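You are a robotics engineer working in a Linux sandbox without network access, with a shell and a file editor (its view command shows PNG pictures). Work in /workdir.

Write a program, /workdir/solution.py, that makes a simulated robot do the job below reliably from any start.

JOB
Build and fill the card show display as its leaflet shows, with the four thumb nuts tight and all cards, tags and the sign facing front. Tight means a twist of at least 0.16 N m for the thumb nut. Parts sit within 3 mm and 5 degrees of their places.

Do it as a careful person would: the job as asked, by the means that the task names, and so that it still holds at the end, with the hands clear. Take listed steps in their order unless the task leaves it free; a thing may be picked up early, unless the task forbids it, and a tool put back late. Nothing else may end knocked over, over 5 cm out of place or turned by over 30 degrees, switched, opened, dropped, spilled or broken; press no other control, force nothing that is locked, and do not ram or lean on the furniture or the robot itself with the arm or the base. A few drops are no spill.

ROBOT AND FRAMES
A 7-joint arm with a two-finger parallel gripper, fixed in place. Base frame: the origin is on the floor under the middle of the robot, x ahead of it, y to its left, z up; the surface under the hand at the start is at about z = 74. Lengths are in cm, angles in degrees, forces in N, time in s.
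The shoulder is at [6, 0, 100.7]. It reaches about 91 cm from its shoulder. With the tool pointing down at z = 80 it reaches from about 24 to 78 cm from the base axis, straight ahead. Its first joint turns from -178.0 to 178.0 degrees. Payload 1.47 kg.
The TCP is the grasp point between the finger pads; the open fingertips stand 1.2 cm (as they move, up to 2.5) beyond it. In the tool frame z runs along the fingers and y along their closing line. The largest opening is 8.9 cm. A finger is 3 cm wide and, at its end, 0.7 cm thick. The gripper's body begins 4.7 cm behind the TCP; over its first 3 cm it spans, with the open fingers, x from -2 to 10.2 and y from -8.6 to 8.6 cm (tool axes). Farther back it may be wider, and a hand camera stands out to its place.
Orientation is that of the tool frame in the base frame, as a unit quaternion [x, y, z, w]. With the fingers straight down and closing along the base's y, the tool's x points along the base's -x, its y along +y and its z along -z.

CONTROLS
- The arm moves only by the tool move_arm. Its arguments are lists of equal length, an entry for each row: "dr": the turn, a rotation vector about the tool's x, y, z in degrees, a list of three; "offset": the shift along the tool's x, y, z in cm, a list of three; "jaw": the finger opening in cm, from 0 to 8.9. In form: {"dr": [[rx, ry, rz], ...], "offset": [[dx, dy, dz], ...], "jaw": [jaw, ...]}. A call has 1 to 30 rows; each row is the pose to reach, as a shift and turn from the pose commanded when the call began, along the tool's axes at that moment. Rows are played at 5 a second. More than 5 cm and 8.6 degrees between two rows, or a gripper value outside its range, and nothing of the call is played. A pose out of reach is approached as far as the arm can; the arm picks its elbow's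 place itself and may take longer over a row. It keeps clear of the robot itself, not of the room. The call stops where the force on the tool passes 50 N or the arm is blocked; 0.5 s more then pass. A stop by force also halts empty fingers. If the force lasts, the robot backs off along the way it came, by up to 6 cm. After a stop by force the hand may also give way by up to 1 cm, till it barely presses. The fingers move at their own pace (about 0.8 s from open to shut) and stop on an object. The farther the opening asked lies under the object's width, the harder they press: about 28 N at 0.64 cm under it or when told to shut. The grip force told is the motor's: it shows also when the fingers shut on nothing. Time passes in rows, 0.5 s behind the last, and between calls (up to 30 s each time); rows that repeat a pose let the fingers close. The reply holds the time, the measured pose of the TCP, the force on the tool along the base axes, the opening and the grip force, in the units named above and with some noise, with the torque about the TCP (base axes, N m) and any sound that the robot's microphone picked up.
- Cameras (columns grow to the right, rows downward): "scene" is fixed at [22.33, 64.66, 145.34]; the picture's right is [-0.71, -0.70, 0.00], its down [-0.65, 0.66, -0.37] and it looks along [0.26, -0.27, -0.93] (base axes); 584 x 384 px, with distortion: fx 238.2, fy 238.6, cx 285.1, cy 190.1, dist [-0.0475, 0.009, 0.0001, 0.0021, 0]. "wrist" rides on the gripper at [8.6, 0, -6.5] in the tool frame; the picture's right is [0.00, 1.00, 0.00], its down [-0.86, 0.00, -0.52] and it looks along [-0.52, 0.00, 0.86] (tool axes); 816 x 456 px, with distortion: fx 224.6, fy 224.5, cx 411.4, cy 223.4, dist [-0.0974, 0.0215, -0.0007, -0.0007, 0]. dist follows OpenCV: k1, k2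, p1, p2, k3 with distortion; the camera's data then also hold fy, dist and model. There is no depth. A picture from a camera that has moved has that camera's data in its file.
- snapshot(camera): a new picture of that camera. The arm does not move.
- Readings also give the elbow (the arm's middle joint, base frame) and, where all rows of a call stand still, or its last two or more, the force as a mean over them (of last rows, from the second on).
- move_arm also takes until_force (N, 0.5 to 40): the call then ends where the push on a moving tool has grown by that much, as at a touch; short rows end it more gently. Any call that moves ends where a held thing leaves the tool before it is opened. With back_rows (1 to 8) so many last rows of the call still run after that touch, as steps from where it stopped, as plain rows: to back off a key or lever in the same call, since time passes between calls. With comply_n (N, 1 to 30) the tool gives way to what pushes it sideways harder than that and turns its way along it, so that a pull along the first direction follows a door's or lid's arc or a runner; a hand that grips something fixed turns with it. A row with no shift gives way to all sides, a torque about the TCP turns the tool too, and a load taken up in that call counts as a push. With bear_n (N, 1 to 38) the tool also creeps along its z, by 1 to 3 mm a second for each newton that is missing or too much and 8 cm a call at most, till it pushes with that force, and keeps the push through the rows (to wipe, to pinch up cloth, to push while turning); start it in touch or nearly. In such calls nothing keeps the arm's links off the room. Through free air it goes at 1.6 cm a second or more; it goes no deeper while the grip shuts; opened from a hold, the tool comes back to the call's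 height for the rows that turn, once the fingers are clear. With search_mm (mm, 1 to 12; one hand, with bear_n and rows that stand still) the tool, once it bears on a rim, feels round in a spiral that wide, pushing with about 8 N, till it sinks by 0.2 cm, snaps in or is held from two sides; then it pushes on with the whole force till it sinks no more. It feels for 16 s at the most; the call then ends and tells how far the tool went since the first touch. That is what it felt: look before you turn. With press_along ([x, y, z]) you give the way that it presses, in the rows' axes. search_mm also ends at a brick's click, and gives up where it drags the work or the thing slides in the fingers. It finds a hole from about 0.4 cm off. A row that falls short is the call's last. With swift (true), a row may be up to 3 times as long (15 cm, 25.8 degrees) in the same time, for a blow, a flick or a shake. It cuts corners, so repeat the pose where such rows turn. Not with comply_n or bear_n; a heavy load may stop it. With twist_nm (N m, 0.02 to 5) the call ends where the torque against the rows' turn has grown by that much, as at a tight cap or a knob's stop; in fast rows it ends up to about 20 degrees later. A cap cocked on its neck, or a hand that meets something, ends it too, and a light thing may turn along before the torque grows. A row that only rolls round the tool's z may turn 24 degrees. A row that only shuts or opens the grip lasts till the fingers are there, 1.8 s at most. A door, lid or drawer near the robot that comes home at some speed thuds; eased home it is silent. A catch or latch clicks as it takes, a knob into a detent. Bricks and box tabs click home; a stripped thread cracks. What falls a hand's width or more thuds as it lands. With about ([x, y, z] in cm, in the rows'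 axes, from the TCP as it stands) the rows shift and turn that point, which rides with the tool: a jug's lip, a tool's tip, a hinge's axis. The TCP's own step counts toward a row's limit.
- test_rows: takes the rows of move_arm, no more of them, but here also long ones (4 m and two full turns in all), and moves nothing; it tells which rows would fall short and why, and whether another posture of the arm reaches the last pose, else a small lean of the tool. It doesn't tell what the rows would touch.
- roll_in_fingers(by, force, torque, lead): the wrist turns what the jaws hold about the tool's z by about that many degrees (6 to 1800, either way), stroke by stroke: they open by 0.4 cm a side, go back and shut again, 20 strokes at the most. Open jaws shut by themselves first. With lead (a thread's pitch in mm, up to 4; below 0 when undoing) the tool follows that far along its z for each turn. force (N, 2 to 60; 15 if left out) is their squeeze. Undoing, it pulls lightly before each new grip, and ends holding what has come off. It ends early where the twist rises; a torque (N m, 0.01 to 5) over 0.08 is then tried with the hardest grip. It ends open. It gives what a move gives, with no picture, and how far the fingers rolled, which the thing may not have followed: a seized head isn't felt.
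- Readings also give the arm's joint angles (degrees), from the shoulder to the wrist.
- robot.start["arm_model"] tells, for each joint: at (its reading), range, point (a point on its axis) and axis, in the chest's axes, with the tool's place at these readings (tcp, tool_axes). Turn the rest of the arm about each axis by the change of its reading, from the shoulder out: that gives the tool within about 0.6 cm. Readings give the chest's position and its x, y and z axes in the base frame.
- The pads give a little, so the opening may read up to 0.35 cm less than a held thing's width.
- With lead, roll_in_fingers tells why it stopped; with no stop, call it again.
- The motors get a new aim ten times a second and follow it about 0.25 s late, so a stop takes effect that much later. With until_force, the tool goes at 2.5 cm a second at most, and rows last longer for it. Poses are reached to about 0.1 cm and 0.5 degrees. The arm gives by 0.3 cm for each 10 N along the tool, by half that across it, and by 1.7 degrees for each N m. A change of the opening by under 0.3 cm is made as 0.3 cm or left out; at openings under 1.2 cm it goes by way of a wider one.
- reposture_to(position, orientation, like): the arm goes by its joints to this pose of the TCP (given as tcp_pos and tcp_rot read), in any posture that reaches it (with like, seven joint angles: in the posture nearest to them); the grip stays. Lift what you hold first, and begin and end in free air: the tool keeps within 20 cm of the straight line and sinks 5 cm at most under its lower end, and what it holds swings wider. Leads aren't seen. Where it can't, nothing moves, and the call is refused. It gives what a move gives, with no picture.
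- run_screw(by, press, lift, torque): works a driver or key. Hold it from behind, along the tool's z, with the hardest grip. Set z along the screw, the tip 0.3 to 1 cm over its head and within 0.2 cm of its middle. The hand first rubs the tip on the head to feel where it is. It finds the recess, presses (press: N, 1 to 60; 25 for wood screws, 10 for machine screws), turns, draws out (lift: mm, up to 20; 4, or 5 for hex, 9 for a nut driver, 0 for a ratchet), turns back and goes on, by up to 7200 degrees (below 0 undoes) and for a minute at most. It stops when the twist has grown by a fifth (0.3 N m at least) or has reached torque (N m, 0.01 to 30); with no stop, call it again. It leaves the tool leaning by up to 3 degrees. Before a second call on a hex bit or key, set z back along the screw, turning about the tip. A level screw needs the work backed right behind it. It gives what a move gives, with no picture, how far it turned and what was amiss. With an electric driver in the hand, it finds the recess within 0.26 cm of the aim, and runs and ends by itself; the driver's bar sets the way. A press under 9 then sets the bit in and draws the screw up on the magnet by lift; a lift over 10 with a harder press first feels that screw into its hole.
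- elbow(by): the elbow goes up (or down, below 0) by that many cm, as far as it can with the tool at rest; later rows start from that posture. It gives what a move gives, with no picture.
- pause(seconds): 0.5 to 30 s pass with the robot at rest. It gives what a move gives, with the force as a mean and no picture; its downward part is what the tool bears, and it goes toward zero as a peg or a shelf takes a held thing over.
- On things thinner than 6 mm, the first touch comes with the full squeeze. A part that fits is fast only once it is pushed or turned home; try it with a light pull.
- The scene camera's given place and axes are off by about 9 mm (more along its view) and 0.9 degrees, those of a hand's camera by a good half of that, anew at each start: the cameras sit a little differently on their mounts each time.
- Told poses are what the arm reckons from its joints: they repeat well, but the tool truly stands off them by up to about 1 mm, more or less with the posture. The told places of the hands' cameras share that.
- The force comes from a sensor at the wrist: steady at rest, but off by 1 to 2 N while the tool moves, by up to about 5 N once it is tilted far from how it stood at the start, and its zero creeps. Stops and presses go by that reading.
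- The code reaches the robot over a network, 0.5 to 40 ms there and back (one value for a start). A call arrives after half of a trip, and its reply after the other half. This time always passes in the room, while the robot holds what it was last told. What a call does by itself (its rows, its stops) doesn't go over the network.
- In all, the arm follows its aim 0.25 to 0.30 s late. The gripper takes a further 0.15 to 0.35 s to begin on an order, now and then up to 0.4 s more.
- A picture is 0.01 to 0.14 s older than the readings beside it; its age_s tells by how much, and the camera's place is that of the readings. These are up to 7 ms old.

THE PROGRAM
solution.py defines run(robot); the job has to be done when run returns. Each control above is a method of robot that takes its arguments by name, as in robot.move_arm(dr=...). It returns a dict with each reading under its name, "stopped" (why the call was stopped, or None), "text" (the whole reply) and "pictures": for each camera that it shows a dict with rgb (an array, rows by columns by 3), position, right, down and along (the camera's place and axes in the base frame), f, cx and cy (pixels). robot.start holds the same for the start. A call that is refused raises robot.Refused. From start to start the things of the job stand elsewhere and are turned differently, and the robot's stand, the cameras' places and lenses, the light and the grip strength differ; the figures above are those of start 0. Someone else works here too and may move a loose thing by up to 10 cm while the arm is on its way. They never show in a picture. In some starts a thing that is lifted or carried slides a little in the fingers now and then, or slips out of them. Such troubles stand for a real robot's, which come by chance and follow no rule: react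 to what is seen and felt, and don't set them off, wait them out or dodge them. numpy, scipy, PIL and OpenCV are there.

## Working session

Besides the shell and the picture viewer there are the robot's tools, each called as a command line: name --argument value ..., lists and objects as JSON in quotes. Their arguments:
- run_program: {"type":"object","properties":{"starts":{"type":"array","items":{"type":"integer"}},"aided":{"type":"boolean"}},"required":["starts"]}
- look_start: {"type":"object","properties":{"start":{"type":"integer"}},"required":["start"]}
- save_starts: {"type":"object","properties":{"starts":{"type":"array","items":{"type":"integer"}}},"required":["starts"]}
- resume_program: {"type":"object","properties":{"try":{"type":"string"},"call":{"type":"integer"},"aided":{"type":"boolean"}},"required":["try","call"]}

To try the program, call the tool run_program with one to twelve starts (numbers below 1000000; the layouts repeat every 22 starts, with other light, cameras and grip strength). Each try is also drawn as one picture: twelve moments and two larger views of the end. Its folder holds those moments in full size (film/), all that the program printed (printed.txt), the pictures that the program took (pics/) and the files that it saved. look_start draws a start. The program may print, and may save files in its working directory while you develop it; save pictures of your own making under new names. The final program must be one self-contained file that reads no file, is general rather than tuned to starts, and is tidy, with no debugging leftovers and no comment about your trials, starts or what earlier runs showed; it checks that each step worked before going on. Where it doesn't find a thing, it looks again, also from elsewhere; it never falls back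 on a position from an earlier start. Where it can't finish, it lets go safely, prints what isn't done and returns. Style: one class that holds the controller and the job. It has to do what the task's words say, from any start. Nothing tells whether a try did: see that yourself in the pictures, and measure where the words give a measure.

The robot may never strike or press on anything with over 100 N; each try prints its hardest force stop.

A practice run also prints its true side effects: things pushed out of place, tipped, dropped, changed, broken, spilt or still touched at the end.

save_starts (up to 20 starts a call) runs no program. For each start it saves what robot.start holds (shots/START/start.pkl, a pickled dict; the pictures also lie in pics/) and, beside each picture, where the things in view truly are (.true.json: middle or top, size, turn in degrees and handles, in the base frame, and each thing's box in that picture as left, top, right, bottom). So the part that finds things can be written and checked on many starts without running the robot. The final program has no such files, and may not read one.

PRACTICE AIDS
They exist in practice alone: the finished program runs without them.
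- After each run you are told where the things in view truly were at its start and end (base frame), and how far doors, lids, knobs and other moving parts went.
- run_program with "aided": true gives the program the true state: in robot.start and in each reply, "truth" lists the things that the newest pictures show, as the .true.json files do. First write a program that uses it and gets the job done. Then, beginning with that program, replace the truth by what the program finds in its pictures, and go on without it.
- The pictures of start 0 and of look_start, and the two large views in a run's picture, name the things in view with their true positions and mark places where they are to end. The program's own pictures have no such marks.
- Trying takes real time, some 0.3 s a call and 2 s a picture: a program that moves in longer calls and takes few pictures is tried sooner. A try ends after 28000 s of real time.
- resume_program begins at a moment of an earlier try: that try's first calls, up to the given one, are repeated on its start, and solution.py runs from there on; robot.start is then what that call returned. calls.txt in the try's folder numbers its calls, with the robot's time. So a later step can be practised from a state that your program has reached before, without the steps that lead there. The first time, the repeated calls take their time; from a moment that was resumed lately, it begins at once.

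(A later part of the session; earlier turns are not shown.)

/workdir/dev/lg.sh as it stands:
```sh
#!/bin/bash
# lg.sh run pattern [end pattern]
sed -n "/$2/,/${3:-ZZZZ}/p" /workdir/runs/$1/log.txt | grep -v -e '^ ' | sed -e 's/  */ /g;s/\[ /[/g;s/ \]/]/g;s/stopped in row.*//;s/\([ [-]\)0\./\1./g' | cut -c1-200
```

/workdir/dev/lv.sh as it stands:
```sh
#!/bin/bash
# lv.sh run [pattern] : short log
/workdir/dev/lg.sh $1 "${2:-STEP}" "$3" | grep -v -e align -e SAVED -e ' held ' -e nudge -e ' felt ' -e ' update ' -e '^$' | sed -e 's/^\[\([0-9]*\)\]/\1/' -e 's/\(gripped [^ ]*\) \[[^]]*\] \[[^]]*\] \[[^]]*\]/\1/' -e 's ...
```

View /workdir/view/a.png

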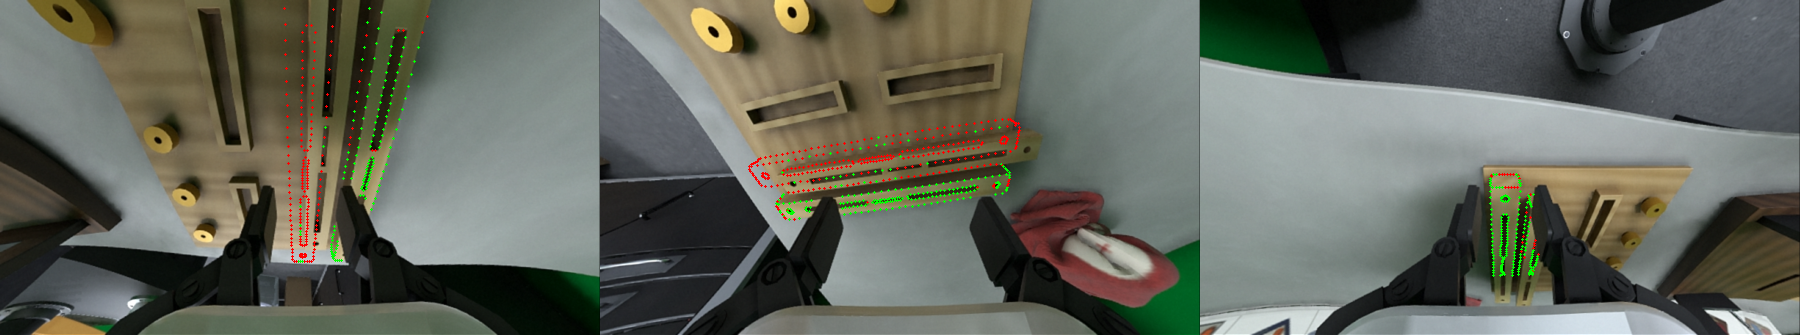

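```bash
cd /workdir; W=130 dev/lv.sh 037_start148 'STEP white tag' 'STEP pink' | grep -v -e ' tap ' -e likeliest | head -90
```

```text
1172 STEP white tag
1172 pick white tag [-.43 . 4.37] [-.17 . .99] .3 1.9
1186 gripped .28 [88.9 35.7 4.3 95.7 -11.1 56.4 143.6]
1188 lifted .28 T:0.1 -.1 -.0 tilt 0
1190 RETRY it slipped out of the fingers []
1191 LOST white tag [6.09 56.3 77.09]
1228 print [-.28 .14 .21 .08]
1228 found .905 0 T:0.0 -.0 -.0 tilt 0
1228 pick white tag [-.43 . 4.37] [-.17 . .99] .3 1.9
1250 gripped .32 [84.2 36.2 10. 95.7 -15.1 56.6 146.]
1253 lifted .32 T:0.2 -.0 .1 tilt 0
1258 RETRY it slipped out of the fingers [('white price tag', [16.1, 37.0, 78.4], -155.0, 150)]
1260 LOST white tag [27.43 42.76 77.09]
1301 print [1.64 1.75 .77 1.7]
1301 found .965 89 T:-.0 .0 .0 tilt 90 !!
1301 plan 84 47:6.3+21 w3.4 l-44 0:4.5+21 w3.4 l45 3.392
1301 pick white tag [. -2.7 3.97] [.71 . .71] 3.4 4.3
1330 ground .034 [.4 .1 .4] [-.01 -.02 .02]
1336 gripped 3.39 [61.9 3.7 -7.5 153.6 82.9 43.6 32.5]
1338 lifted 3.39 T:0.0 .0 -.0 tilt 90 !!
1354 watch 1.0 .4 [-. .4 -.02 5.98 -. .01] T:-.0 -.0 .0 tilt 1
1365 rim -.013 T:-.0 -.2 .0 tilt 6 !!
1432 home [-.02 .46 .55 .57 -.17 .36]
1437 RETRY it doesn't go into its slot []
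1448 watch .65 .4 [-. -.06 -. -.98 -. -.01] T:0.0 -.2 .1 tilt 7 !!
1459 rim -.029 T:-.1 -.2 .1 tilt 6 !!
1521 home [-.06 .42 .61 .01 -.05 .27]
1526 RETRY it doesn't go into its slot []
1537 watch .65 .4 [. -.02 .01 .02 . .] T:0.0 -.3 .0 tilt 7 !!
1547 rim -.017 T:-.0 -.2 .0 tilt 7 !!
1620 home [-.03 .47 .65 .27 -.2 .25]
1625 RETRY it doesn't go into its slot []
1636 watch .528 .6 [.02 -.11 -.05 -2.06 .01 -.03] T:0.0 -.3 .0 tilt 8 !!
1647 rim -.075 T:-.1 -.2 .1 tilt 6 !!
1685 RETRY it slipped out of the fingers [('white price tag', [8.0, 58.2, 75.7], -44.0, 109)]
1686 LOST white tag [6.37 56.47 77.09]
1731 print [1.81 2.46 2.39 .29]
1731 found .863 106 T:0.0 -.0 .0 tilt 109 !!
1731 plan 350 51:2.0+19 w3.4 l-16 32:0.4+19 w3.4 l0 32:4.9+20 w3.4 l60 0:3.2+20 w3.4 l-30 3.392
1731 pick white tag [. -2.53 1.8] [.28 -. .96] 3.4 4.3
1756 gripped 3.39 [62.2 49.3 30.9 81.6 -13.8 67.4 46.8]
1758 lifted 3.39 T:0.0 -.1 .1 tilt 108 !!
1770 watch .691 .455 [.01 .27 -.37 -7.14 -.03 -.01] T:-.0 -.0 .1 tilt 92 !!
1786 LOST white tag [49.32 22.16 77.09]
1819 print [2.76 .09 2.04 2.79]
1819 found .924 89 T:-.0 -.0 -.0 tilt 90 !!
1819 plan 45 51:4.9+20 w3.4 l59 0:3.2+20 w3.4 l-30 3.392
1819 pick white tag [. -2.43 3.46] [-.87 . .5] 3.4 4.3
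1839 ground .061 [.3 .7 1.4] [-.08 -.07 .05]
1844 gripped 3.39 [-13.2 55.4 23.4 84.1 25.4 85.3 -138.9]
1846 lifted 3.39 T:0.0 -.0 .0 tilt 90 !!
1855 RETRY it slipped out of the fingers [('white price tag', [12.4, 52.6, 74.7], 136.0, 90)]
1857 LOST white tag [4.77 54.82 77.09]
1905 print [1.72 .03 .07 1.77]
1905 found .866 90 T:0.0 .0 -.0 tilt 90 !!
1905 plan 286 51:3.3+21 w4.2 l-10 23:1.1+21 w4.2 l-29 23:4.9+21 w3.4 l59 0:3.9+21 w3.4 l-29 3.392
1905 pick white tag [-1.28 2.71 2.1] [.19 -. .98] 4.2 5.1
1924 gripped 4.2 [48.5 40.8 44.1 104.4 -41.8 59.4 -22.8]
1926 lifted 4.2 T:0.1 .1 .0 tilt 90 !!
1939 watch .926 .973 [.21 .1 -.05 -.06 .05 -.01] T:0.1 .1 .0 tilt 90 !!
1955 LOST white tag [50.81 18.18 77.09]
1992 print [-.29 2.41 2.42 .05]
1992 found .929 90 T:0.0 .0 .0 tilt 90 !!
1992 plan 42 51:4.9+21 w3.4 l60 0:3.9+21 w3.4 l-29 3.392
1992 pick white tag [. 2.43 4.66] [-.87 -. .5] 3.4 4.3
2018 ground .05 [.2 . 1.3] [.03 .1 .02]
2020 gripped 3.39 [41.4 56.8 5.8 75. -41.7 99.3 150.4]
2023 lifted 3.39 T:0.0 .0 .1 tilt 90 !!
2040 watch .878 .895 [-.03 -.16 -.01 -.57 .02 -.01] T:-.0 -.1 .1 tilt 179 !!
2051 rim -.046 T:-.1 .1 .1 tilt 179 !!
2086 home [-.01 -.21 .01 -.33 -.33 .04]
2096 LOST white tag [6.03 56.24 77.09]
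2138 print [-.27 .08 .13 .06]
2138 found .904 0 T:0.0 -.0 .0 tilt 180 !!
2147 pick white tag [-.43 . 4.37] [-.17 . .99] .3 1.9
2162 gripped .28 [89.8 35.6 3.1 95.9 -10.2 56. 142.6]
2165 lifted .28 T:0.0 -.0 .1 tilt 180 !!
2184 rim -.026 T:0.0 -.0 .1 tilt 180 !!
2194 home [-.03 -.04 -.03 .01 -.02 -.16]
2211 stance white tag .896 -.069 T:0.0 .0 .0 tilt 179 !!
2234 stance white tag .925 .021 T:-.0 .0 .0 tilt 180 !!
2234 STEP pink tag
3375 STEP white tag
3394 stance white tag .82 .007 T:-.1 -.0 .1 tilt 180 !!
3394 END whi180 []
```

```bash
cd /workdir; wc -l src/*.py; cat src/10_head.py src/20_shapes.py
```

```text
   188 src/10_head.py
   217 src/20_shapes.py
   240 src/30_motion.py
   236 src/40_vision.py
   248 src/50_find.py
   214 src/55_lost.py
   484 src/60_hand.py
   216 src/65_detour.py
   129 src/70_job.py
     4 src/90_run.py
  2176 total
"""Builds and fills the card show display as its leaflet shows.

Lengths are in cm, angles in degrees, poses are 4 x 4 matrices. Every part is a small model of
edges and boxes. Its origin is the middle of its foot, x runs along it, z is up, and its front
faces -y. The models are fitted to pictures of the hand camera, both where the parts stand and
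while they are held, so each part is aimed at its seat from what one picture shows of the two.
"""
import contextlib
import itertools
from types import SimpleNamespace

import cv2
import numpy as np
from numpy.linalg import inv, norm
from scipy import fft
from scipy.optimize import linear_sum_assignment
from scipy.spatial.transform import Rotation

X, Y, Z = np.eye(3)
TROUBLES = (RuntimeError, ValueError, LookupError)

# The robot. Span and fold bound the wrist's distance from the shoulder.
OPEN = 8.9
ARM_SPAN = 64.0
ARM_FOLD = 24.0
STEEP = 35.0
SURVEY_HEIGHT = 110.0
FINGER_EDGES = (
    ((1.4, 0.25, -0.03), (1.4, 0.85, -0.03), (0, 0, 1)),
    ((-1.1, 0.0, -0.15), (1.0, 0.0, -0.17), (0, -1, 0)),
    ((-1.42, 0.0, -0.4), (-1.42, 0.0, -3.4), (0, -1, 0)),
    ((1.4, 0.84, -0.2), (1.4, 0.84, -1.5), (0, 1, 0)),
    ((1.4, 0.94, -2.0), (1.4, 0.95, -3.8), (0, 1, 0)),
)

# The kit's measures. Holders are places on the trays; print spans shares of a part's height, front and back.
TABLE = 74.0
TRAY_TOP = 0.9
PLINTH_TOP = 2.2
LEAFLET_LEAN = 28.5
STATIONS = ("plinth", "card tray", "kit tray")
FLAT = ("card", "tag", "sign")
SIZES = {
    "plinth": (30.0, 20.0, 2.2), "side": (9.0, 1.2, 7.6), "rail": (28.4, 2.8, 2.2),
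    "nut": (2.5, 2.5, 1.5), "card": (8.0, 0.6, 13.6), "tag": (3.4, 0.3, 4.2), "sign": (11.0, 0.3, 3.0),
}
STUDS = ((-3.0, 3.6), (3.0, 7.6))
STUD_LENGTH = 3.2
STUD_SPAN = 12.8
HOLDERS = {
    "card": [(-6.2, -11.5 + 4.6 * i) for i in range(6)], "tag": [(5.8, -11.5 + 6.0 * i) for i in range(3)],
    "sign": [(5.6, 8.5)], "side": [(-2.0, -7.0), (-2.0, 7.0)],
}
HOLDER_DEPTH = {"side": 1.2, "card": 1.6, "tag": 1.2, "sign": 1.2}
COLOURS = {
    "red card": (135, 48, 43), "blue card": (37, 47, 85), "yellow card": (149, 127, 29),
    "green card": (49, 102, 55), "purple card": (85, 55, 115), "orange card": (128, 73, 35),
    "teal tag": (65, 115, 95), "pink tag": (183, 115, 125), "white tag": (178, 168, 152),
    "sign": (178, 165, 124), "side": (42, 38, 32), "rail": (138, 120, 82), "nut": (141, 112, 48),
}
PRINT = {"tag": ((0.35, 0.85), (0.0, 0.0)), "sign": ((0.48, 0.88), (0.0, 0.0)), "card": ((0.05, 0.95), (0.66, 0.8))}

# Taking hold: the fingertips' height, the axes and boxes that the jaws may span, and how far a part may lie rolled.
GRIP_HEIGHT = {"tag": 1.7, "sign": 1.5}
GRIP_AXES = {"side": (0, 1), "rail": (1,), "nut": (0,), "card": (0, 1), "tag": (0, 1, 2), "sign": (1, 2)}
CORES = {"nut": ((-1.25, -0.5, 0.5), (1.25, 0.5, 1.5)), "side": ((1.5, -0.6, 3.6), (4.5, 0.6, 7.6))}
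LYING = {"nut": (0.0, 48.0, 90.0, 180.0), "rail": (0.0, 90.0, -90.0, 180.0)}

# Fitting in: how high over its seat a part meets its slot or stud, how low it counts as home, and where to feel.
ENTRY = {"side": 1.4, "rail": 3.2, "nut": 1.0, "card": 1.6, "tag": 1.0, "sign": 1.0}
HOME = {"rail": 1.0, "nut": 0.75}
RIM_ASIDE = {"side": 0.8, "nut": 0.55, "card": 0.7, "tag": 0.7, "sign": 0.7}
TAPS = sorted(itertools.product(0.12 * np.arange(5, -6, -1), (0.0, 0.1, -0.1, 0.2, -0.2)),
              key=lambda tap: np.hypot(tap[0] / 0.15, tap[1] / 0.1))
RAIL_TAPS = sorted(itertools.product(0.12 * np.arange(3, -4, -1), (0.0, 0.1, -0.1), (0.0, 0.4, -0.4)),
                   key=lambda tap: norm(np.divide(tap, (0.15, 0.1, 0.38))))[:25]
EDGE_TAPS = [(0.0, 0.12 * step) for step in sorted(range(-4, 5), key=abs)]
NUT_TWIST = 0.22
PROOF_TWIST = 0.18

# The slots' play lets flat parts lean: where they are left, what is good, and what will still do.
PLAY = 0.12
RESTING_LEAN = {"card": 0.1, "tag": 1.1, "sign": 1.1}
GOOD_LEAN = {"card": 1.15, "tag": 2.6, "sign": 1.7}
LEAN_LIMIT = {"card": 2.1, "tag": 3.8, "sign": 3.2}

# The leaflet's steps: the part, its kind, what carries it, and its x and y there.
STEPS = (
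    ("left side", "side", "plinth", -STUD_SPAN, 4.2),
    ("right side", "side", "plinth", STUD_SPAN, 4.2),
    ("lower rail", "rail", "plinth", 0.0, 1.2),
    ("lower left nut", "nut", "lower rail", -STUD_SPAN, 0.0),
    ("lower right nut", "nut", "lower rail", STUD_SPAN, 0.0),
    ("upper rail", "rail", "plinth", 0.0, 7.2),
    ("upper left nut", "nut", "upper rail", -STUD_SPAN, 0.0),
    ("upper right nut", "nut", "upper rail", STUD_SPAN, 0.0),
    ("white tag", "tag", "plinth", 0.0, -4.5),
    ("pink tag", "tag", "lower rail", 0.0, 0.0),
    ("teal tag", "tag", "upper rail", 0.0, 0.0),
    ("sign", "sign", "plinth", 0.0, -8.2),
    ("blue card", "card", "plinth", 6.5, -4.5),
    ("red card", "card", "plinth", -6.5, -4.5),
    ("green card", "card", "lower rail", 6.5, 0.0),
    ("yellow card", "card", "lower rail", -6.5, 0.0),
    ("orange card", "card", "upper rail", 6.5, 0.0),
    ("purple card", "card", "upper rail", -6.5, 0.0),
)


class DisplayBuilder:
    """The controller and the job. A step that can't go on raises RuntimeError."""

    def __init__(self, robot):
        self.robot = robot
        self.now = robot.start
        self.jaw = OPEN
        self.table = TABLE
        self.shapes = self.make_shapes()
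        self.things = []
        self.named = {}
        self.held = None
        self.lost = None
        self.grip = None
        self.width = 0.0
        self.detour = None
        self.unreached = []
        self.disturbed = False
        self.mount_error = np.eye(4)
        self.dice = np.random.default_rng(1)
        self.read_arm(robot.start)
        self.aim = self.tool()
        self.view = self.make_view(robot.start["pictures"]["wrist"])
        self.mount = inv(self.tool()) @ self.view.told

    # ------------------------------------------------------------------ poses

    @staticmethod
    def pose(x=0.0, y=0.0, z=0.0, yaw=0.0, pitch=0.0, roll=0.0):
        matrix = np.eye(4)
        matrix[:3, :3] = Rotation.from_euler("ZYX", [yaw, pitch, roll], degrees=True).as_matrix()
        matrix[:3, 3] = x, y, z
        return matrix

    @staticmethod
    def twists(steps):
        """Poses for rows of a shift and a rotation vector."""
        steps = np.asarray(steps, float)
        matrices = np.tile(np.eye(4), steps.shape[:-1] + (1, 1))
        matrices[..., :3, :3] = Rotation.from_rotvec(steps[..., 3:], degrees=True).as_matrix()
        matrices[..., :3, 3] = steps[..., :3]
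        return matrices

    @staticmethod
    def between(start, goal):
        """The shift and the rotation vector from one pose to another, in the first one's axes."""
        step = inv(start) @ goal
        return np.r_[step[:3, 3], Rotation.from_matrix(step[:3, :3]).as_rotvec(degrees=True)]

    @staticmethod
    def carry(pose, points):
        return points @ pose[:3, :3].T + pose[:3, 3]

    @staticmethod
    def shifted(pose, shift):
        moved = pose.copy()
        moved[:3, 3] += shift
        return moved

    @staticmethod
    def wrap(angle):
        return (angle + 180.0) % 360.0 - 180.0

    @staticmethod
    def yaw_of(pose):
        return np.degrees(np.arctan2(pose[1, 0], pose[0, 0]))

    def hand(self, point, heading, tilt=0.0):
        """A tool pose that points down, the camera facing heading; tilt lifts the camera."""
        return self.pose(*point, heading, tilt) @ self.pose(pitch=180.0)

    @staticmethod
    def lean(tool):
        return np.degrees(np.arccos(np.clip(-tool[..., 2, 2], -1.0, 1.0)))

    @staticmethod
    def heading_of(tool):
        return np.degrees(np.arctan2(-tool[0, 1], tool[1, 1]))

    # ------------------------------------------------------------------ models
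    # An edge sample is a row of: point, direction, the normals of its two faces, the widths of
    # these faces, and 1 where the first face is known to be the brighter side.

    @staticmethod
    def line(start, end, first, second, widths, bright=0.0):
        """Samples along a straight edge."""
        start, end = np.array(start, float), np.array(end, float)
        length = norm(end - start)
        count = int(np.clip(length / 0.3, 1, 8 + length))
        along = 0.5 + ((np.arange(count) + 0.5) / count - 0.5) * max(0.3, 1.0 - 0.2 / length)
        rest = np.r_[(end - start) / length, first, second, widths, bright]
        return np.c_[start + along[:, None] * (end - start), np.tile(rest, (count, 1))]

    def box_edges(self, low, high):
        corners, size, axes = np.array([low, high], float), np.subtract(high, low), np.eye(3)
        edges = []
        for along, a, b in itertools.product(range(3), (0, 1), (0, 1)):
            i, j = (along + 1) % 3, (along + 2) % 3
            ends = corners.copy()
            ends[:, i], ends[:, j] = corners[a, i], corners[b, j]
            edges.append(self.line(*ends, axes[i] * (2 * a - 1), axes[j] * (2 * b - 1),
                                   (size[j], size[i])))
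        return np.vstack(edges)

    def slot_edges(self, x, y, z, length, width):
        middle, edges = np.array([x, y, z]), []
        for along, across in ((length * X / 2, width * Y / 2), (width * Y / 2, length * X / 2)):
            for side in (across, -across):
                edges.append(self.line(middle + side - along, middle + side + along, Z,
                                       -side / norm(side), (9.0, 9.0), 1.0))
        return np.vstack(edges)

    @staticmethod
    def ring_edges(x, z, radius, count, up=1.0, hole=False):
        angles = np.linspace(0.0, 2 * np.pi, count, endpoint=False)
        out = np.c_[np.cos(angles), np.sin(angles), np.zeros(count)]
        return np.c_[out * radius + [x, 0.0, z], np.cross(Z, out), np.tile(up * Z, (count, 1)),
                     -out if hole else out,
                     np.tile([9.0, 9.0, 1.0] if hole else [radius, 1.0, 0.0], (count, 1))]

    def side_edges(self):
        outline = [(-4.5, 0.0), (-4.5, 3.6), (1.5, 3.6), (1.5, 7.6), (4.5, 7.6), (4.5, 0.0)]
        corners = np.array([(x, 0.0, z) for x, z in outline])
        runs = np.roll(corners, -1, axis=0) - corners
        lengths = norm(runs, axis=1)
        normals = np.cross(runs, Y) / lengths[:, None]
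        edges = []
        for i, corner in enumerate(corners):
            for face in (Y, -Y):
                edges.append(self.line(corner + 0.6 * face, corner + runs[i] + 0.6 * face,
                                       normals[i], face, (1.2, 3.0)))
            if i != 2:
                edges.append(self.line(corner - 0.6 * Y, corner + 0.6 * Y, normals[i],
                                       normals[i - 1], (lengths[i], lengths[i - 1])))
        return np.vstack(edges)

    def make_shapes(self):
        """Each kind's edges, solid boxes and round posts (x, y, z, height, radius)."""
        def block(size, x=0.0, y=0.0, z=0.0):
            return (x - size[0] / 2, y - size[1] / 2, z), (x + size[0] / 2, y + size[1] / 2, z + size[2])

        def shape(boxes, more=(), posts=(), outline=None):
            edges = [self.box_edges(*box) for box in boxes] if outline is None else [outline]
            return SimpleNamespace(edges=np.vstack(edges + list(more)), posts=np.reshape(posts, (-1, 5)),
                                   boxes=np.array(boxes, float))

        def row(y):
            return [self.slot_edges(x, y, 2.2, length, width)
                    for x, length, width in ((-6.5, 8.14, 0.74), (0.0, 3.54, 0.42), (6.5, 8.14, 0.74))]

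        shapes = {kind: shape([block(SIZES[kind])]) for kind in ("card", "tag", "sign")}
        shapes["plinth"] = shape(
            [block(SIZES["plinth"])],
            row(-4.5) + [self.slot_edges(0.0, -8.2, 2.2, 11.14, 0.42)]
            + [self.slot_edges(x, 4.2, 2.2, 1.3, 9.1) for x in (-STUD_SPAN, STUD_SPAN)])
        shapes["rail"] = shape(
            [block(SIZES["rail"])],
            row(0.0) + [self.ring_edges(x, z, 0.37, 12, up, True)
                        for x in (-STUD_SPAN, STUD_SPAN) for z, up in ((2.2, 1.0), (0.0, -1.0))])
        shapes["side"] = shape(
            [block((9.0, 1.2, 3.6)), block((3.0, 1.2, 7.6), 3.0)]
            + [block((0.5, 0.5, STUD_LENGTH), x, z=z) for x, z in STUDS],
            posts=[(x, 0.0, z, STUD_LENGTH, 0.29) for x, z in STUDS], outline=self.side_edges())
        shapes["nut"] = shape(
            [block((1.8, 1.8, 1.0), z=0.5), block((1.15, 1.15, 0.5))],
            [self.ring_edges(0.0, 0.5, 1.25, 28, -1.0), self.ring_edges(0.0, 0.0, 0.8, 20, -1.0),
             self.ring_edges(0.0, 1.5, 0.3, 14, hole=True), self.ring_edges(0.0, 0.0, 0.3, 14, -1.0, True)],
            posts=[(0.0, 0.0, 0.5, 1.0, 1.25), (0.0, 0.0, 0.0, 0.5, 0.8)],
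            outline=self.ring_edges(0.0, 1.5, 1.25, 28))
        board = block((24.0, 30.0, TRAY_TOP))
        shapes["kit tray"] = shape(
            [board] + [block((2.8, 10.6, 1.2), x, y, TRAY_TOP) for x, y in HOLDERS["side"]])
        shapes["card tray"] = shape(
            [board, block((10.0, 27.0, 1.6), -6.2, 0.0, TRAY_TOP),
             block((12.4, 1.9, 1.2), *HOLDERS["sign"][0], TRAY_TOP)]
            + [block((5.0, 1.9, 1.2), x, y, TRAY_TOP) for x, y in HOLDERS["tag"]],
            [self.slot_edges(x, y, TRAY_TOP + 1.6, 8.2, 0.8) for x, y in HOLDERS["card"]])
        shapes["leaflet"] = shape([block((42.4, 0.1, 30.0))])
        return shapes

    @staticmethod
    def fingertip(opening):
        """How far the fingertips stand beyond the TCP; the fingers swing on 5.5 cm links."""
        return np.sqrt(5.5 ** 2 - (opening / 2 - 0.9) ** 2) - 3.0

    def hand_boxes(self, opening):
        """The fingers, their links, the body, the wrist and, last, the camera, in the tool's axes."""
        tip, half = self.fingertip(opening), opening / 2
        boxes = []
        for wide, thick, back, front in ((1.5, 0.85, tip - 1.9, tip), (1.5, 1.15, tip - 3.9, tip - 1.7),
                                         (1.9, 2.0, tip - 5.6, tip - 3.8), (1.9, 3.2, -5.0, tip - 5.2),
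                                         (1.5, min(5.1, 8.6 - half), -7.7, -3.7)):
            boxes.append(((-wide, half, back), (wide, half + thick, front)))
            boxes.append(((-wide, -half - thick, back), (wide, -half, front)))
        return np.array(boxes + [((-2.0, -4.0, -7.0), (4.0, 4.0, -4.7)),
                                 ((-3.9, -5.6, -15.0), (3.9, 5.6, -6.9)),
                                 ((-4.8, -4.8, -29.0), (4.8, 4.8, -15.0)),
                                 ((4.0, -2.8, -11.0), (10.6, 2.8, -4.7))])

    def fingers(self, view):
        """The outline of the open fingers, as a thing; they are darker than what lies behind."""
        origin, edges = np.array([0.0, view.opening / 2, self.fingertip(view.opening)]), []
        for (start, end, outward), side in itertools.product(FINGER_EDGES, ((1, 1, 1), (1, -1, 1))):
            edges.append(self.line((origin + start) * side, (origin + end) * side, X,
                                   np.multiply(outward, side), (9.0, 9.0), -1.0))
        shape = SimpleNamespace(edges=np.vstack(edges), posts=[], boxes=None)
        return SimpleNamespace(shape=shape, pose=view.tool)

    def new_thing(self, kind, pose, name=None):
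        return SimpleNamespace(kind=kind, shape=self.shapes[kind], pose=pose, name=name,
                               carrier=None, members=(), loose=False)

    @staticmethod
    def probe(thing):
        """A stand-in for a thing, to try poses with."""
        return SimpleNamespace(**{**vars(thing), "members": (thing, *thing.members)})

    def carried(self, thing):
        """All that a thing carries, directly or not."""
        parts = [t for t in self.standing() if t.carrier is thing]
        return parts + [other for part in parts for other in self.carried(part)]

    def joined(self, placed):
        """One shape from some (shape, pose) pairs that stand square to each other."""
        edges, boxes, posts = [], [], []
        for shape, pose in placed:
            turned = (shape.edges[:, 3:12].reshape(-1, 3, 3) @ pose[:3, :3].T).reshape(-1, 9)
            edges.append(np.c_[self.carry(pose, shape.edges[:, :3]), turned, shape.edges[:, 12:]])
            boxes.append(np.sort(self.carry(pose, shape.boxes), axis=1))
            posts.append(np.c_[self.carry(pose, shape.posts[:, :3]), shape.posts[:, 3:]])
        return SimpleNamespace(edges=np.vstack(edges), boxes=np.vstack(boxes), posts=np.vstack(posts))

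    def group(self, thing, parts):
        """A thing and some parts on it, as one rigid thing."""
        whole = self.new_thing(thing.kind, thing.pose)
        whole.members = [thing] + parts
        whole.shape = self.joined([(member.shape, inv(thing.pose) @ member.pose) for member in whole.members])
        return whole

    def stood(self, kind, **turn):
        """The pose, so turned, in which a kind of part stands over the origin."""
        pose = self.pose(**turn)
        points = self.carry(pose, self.shapes[kind].edges[:, :3])
        return self.shifted(pose, -np.r_[(points.min(0) + points.max(0))[:2] / 2, points[:, 2].min()])

    def relocate(self, thing, pose):
        """Gives a thing a new pose; what it carries goes along."""
        for part in self.carried(thing):
            part.pose = pose @ inv(thing.pose) @ part.pose
        thing.pose = pose

    def add_thing(self, thing, name=None):
        self.things.append(thing)
        if name:
            thing.name = name
            self.named[name] = thing
        return thing

    def standing(self, *but):
        """The things that are neither in the hand nor lost."""
        return [t for t in self.things if all(t is not other for other in (self.held, self.lost, *but))]

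    def solids(self, placed):
        """Middles, axes and half sizes of the boxes of some (boxes, pose) pairs."""
        middles = np.vstack([self.carry(pose, boxes.mean(1)) for boxes, pose in placed])
        axes = np.vstack([np.tile(pose[:3, :3], (len(boxes), 1, 1)) for boxes, pose in placed])
        halves = np.vstack([(boxes[:, 1] - boxes[:, 0]) / 2 for boxes, _ in placed])
        return middles, axes, halves

    def gaps(self, tools, placed, world):
        """For each tool pose, the least gap between boxes that ride with it and boxes that stand."""
        own, (middle, axes, half) = self.solids(placed), self.solids(world)
        gaps = []
        for tool in tools:
            own_axes = tool[:3, :3] @ own[1]
            apart = middle[None] - self.carry(tool, own[0])[:, None]
            cosines = np.abs(own_axes.transpose(0, 2, 1)[:, None] @ axes[None])
            first = np.abs(apart @ own_axes) - own[2][:, None] - (cosines * half[:, None]).sum(3)
            second = (np.abs(apart.transpose(1, 0, 2) @ axes).transpose(1, 0, 2) - half
                      - (cosines * own[2][:, None, :, None]).sum(2))
            gaps.append(np.maximum(first.max(2), second.max(2)).min())
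        return np.array(gaps)

    def world(self, *but):
        """The boxes and poses of the table and of the things that stand."""
        slab = np.array([((-150.0, -150.0, -9.0), (150.0, 150.0, 0.0))])
        return [(t.shape.boxes, t.pose) for t in self.standing(*but)] + [(slab, self.pose(z=self.table))]

    def room(self, part, poses, world=None):
        """The least gap between a part, at each of some poses, and the other things."""
        return self.gaps(poses, [(part.shape.boxes, np.eye(4))], world or self.world(part))

    def clearance(self, tools, opening, load=None, but=()):
        """The least gap between the hand with its load (boxes, grip) and the known things."""
        return self.gaps(tools, [(self.hand_boxes(opening), np.eye(4))] + ([load] if load else []), self.world(*but))
```

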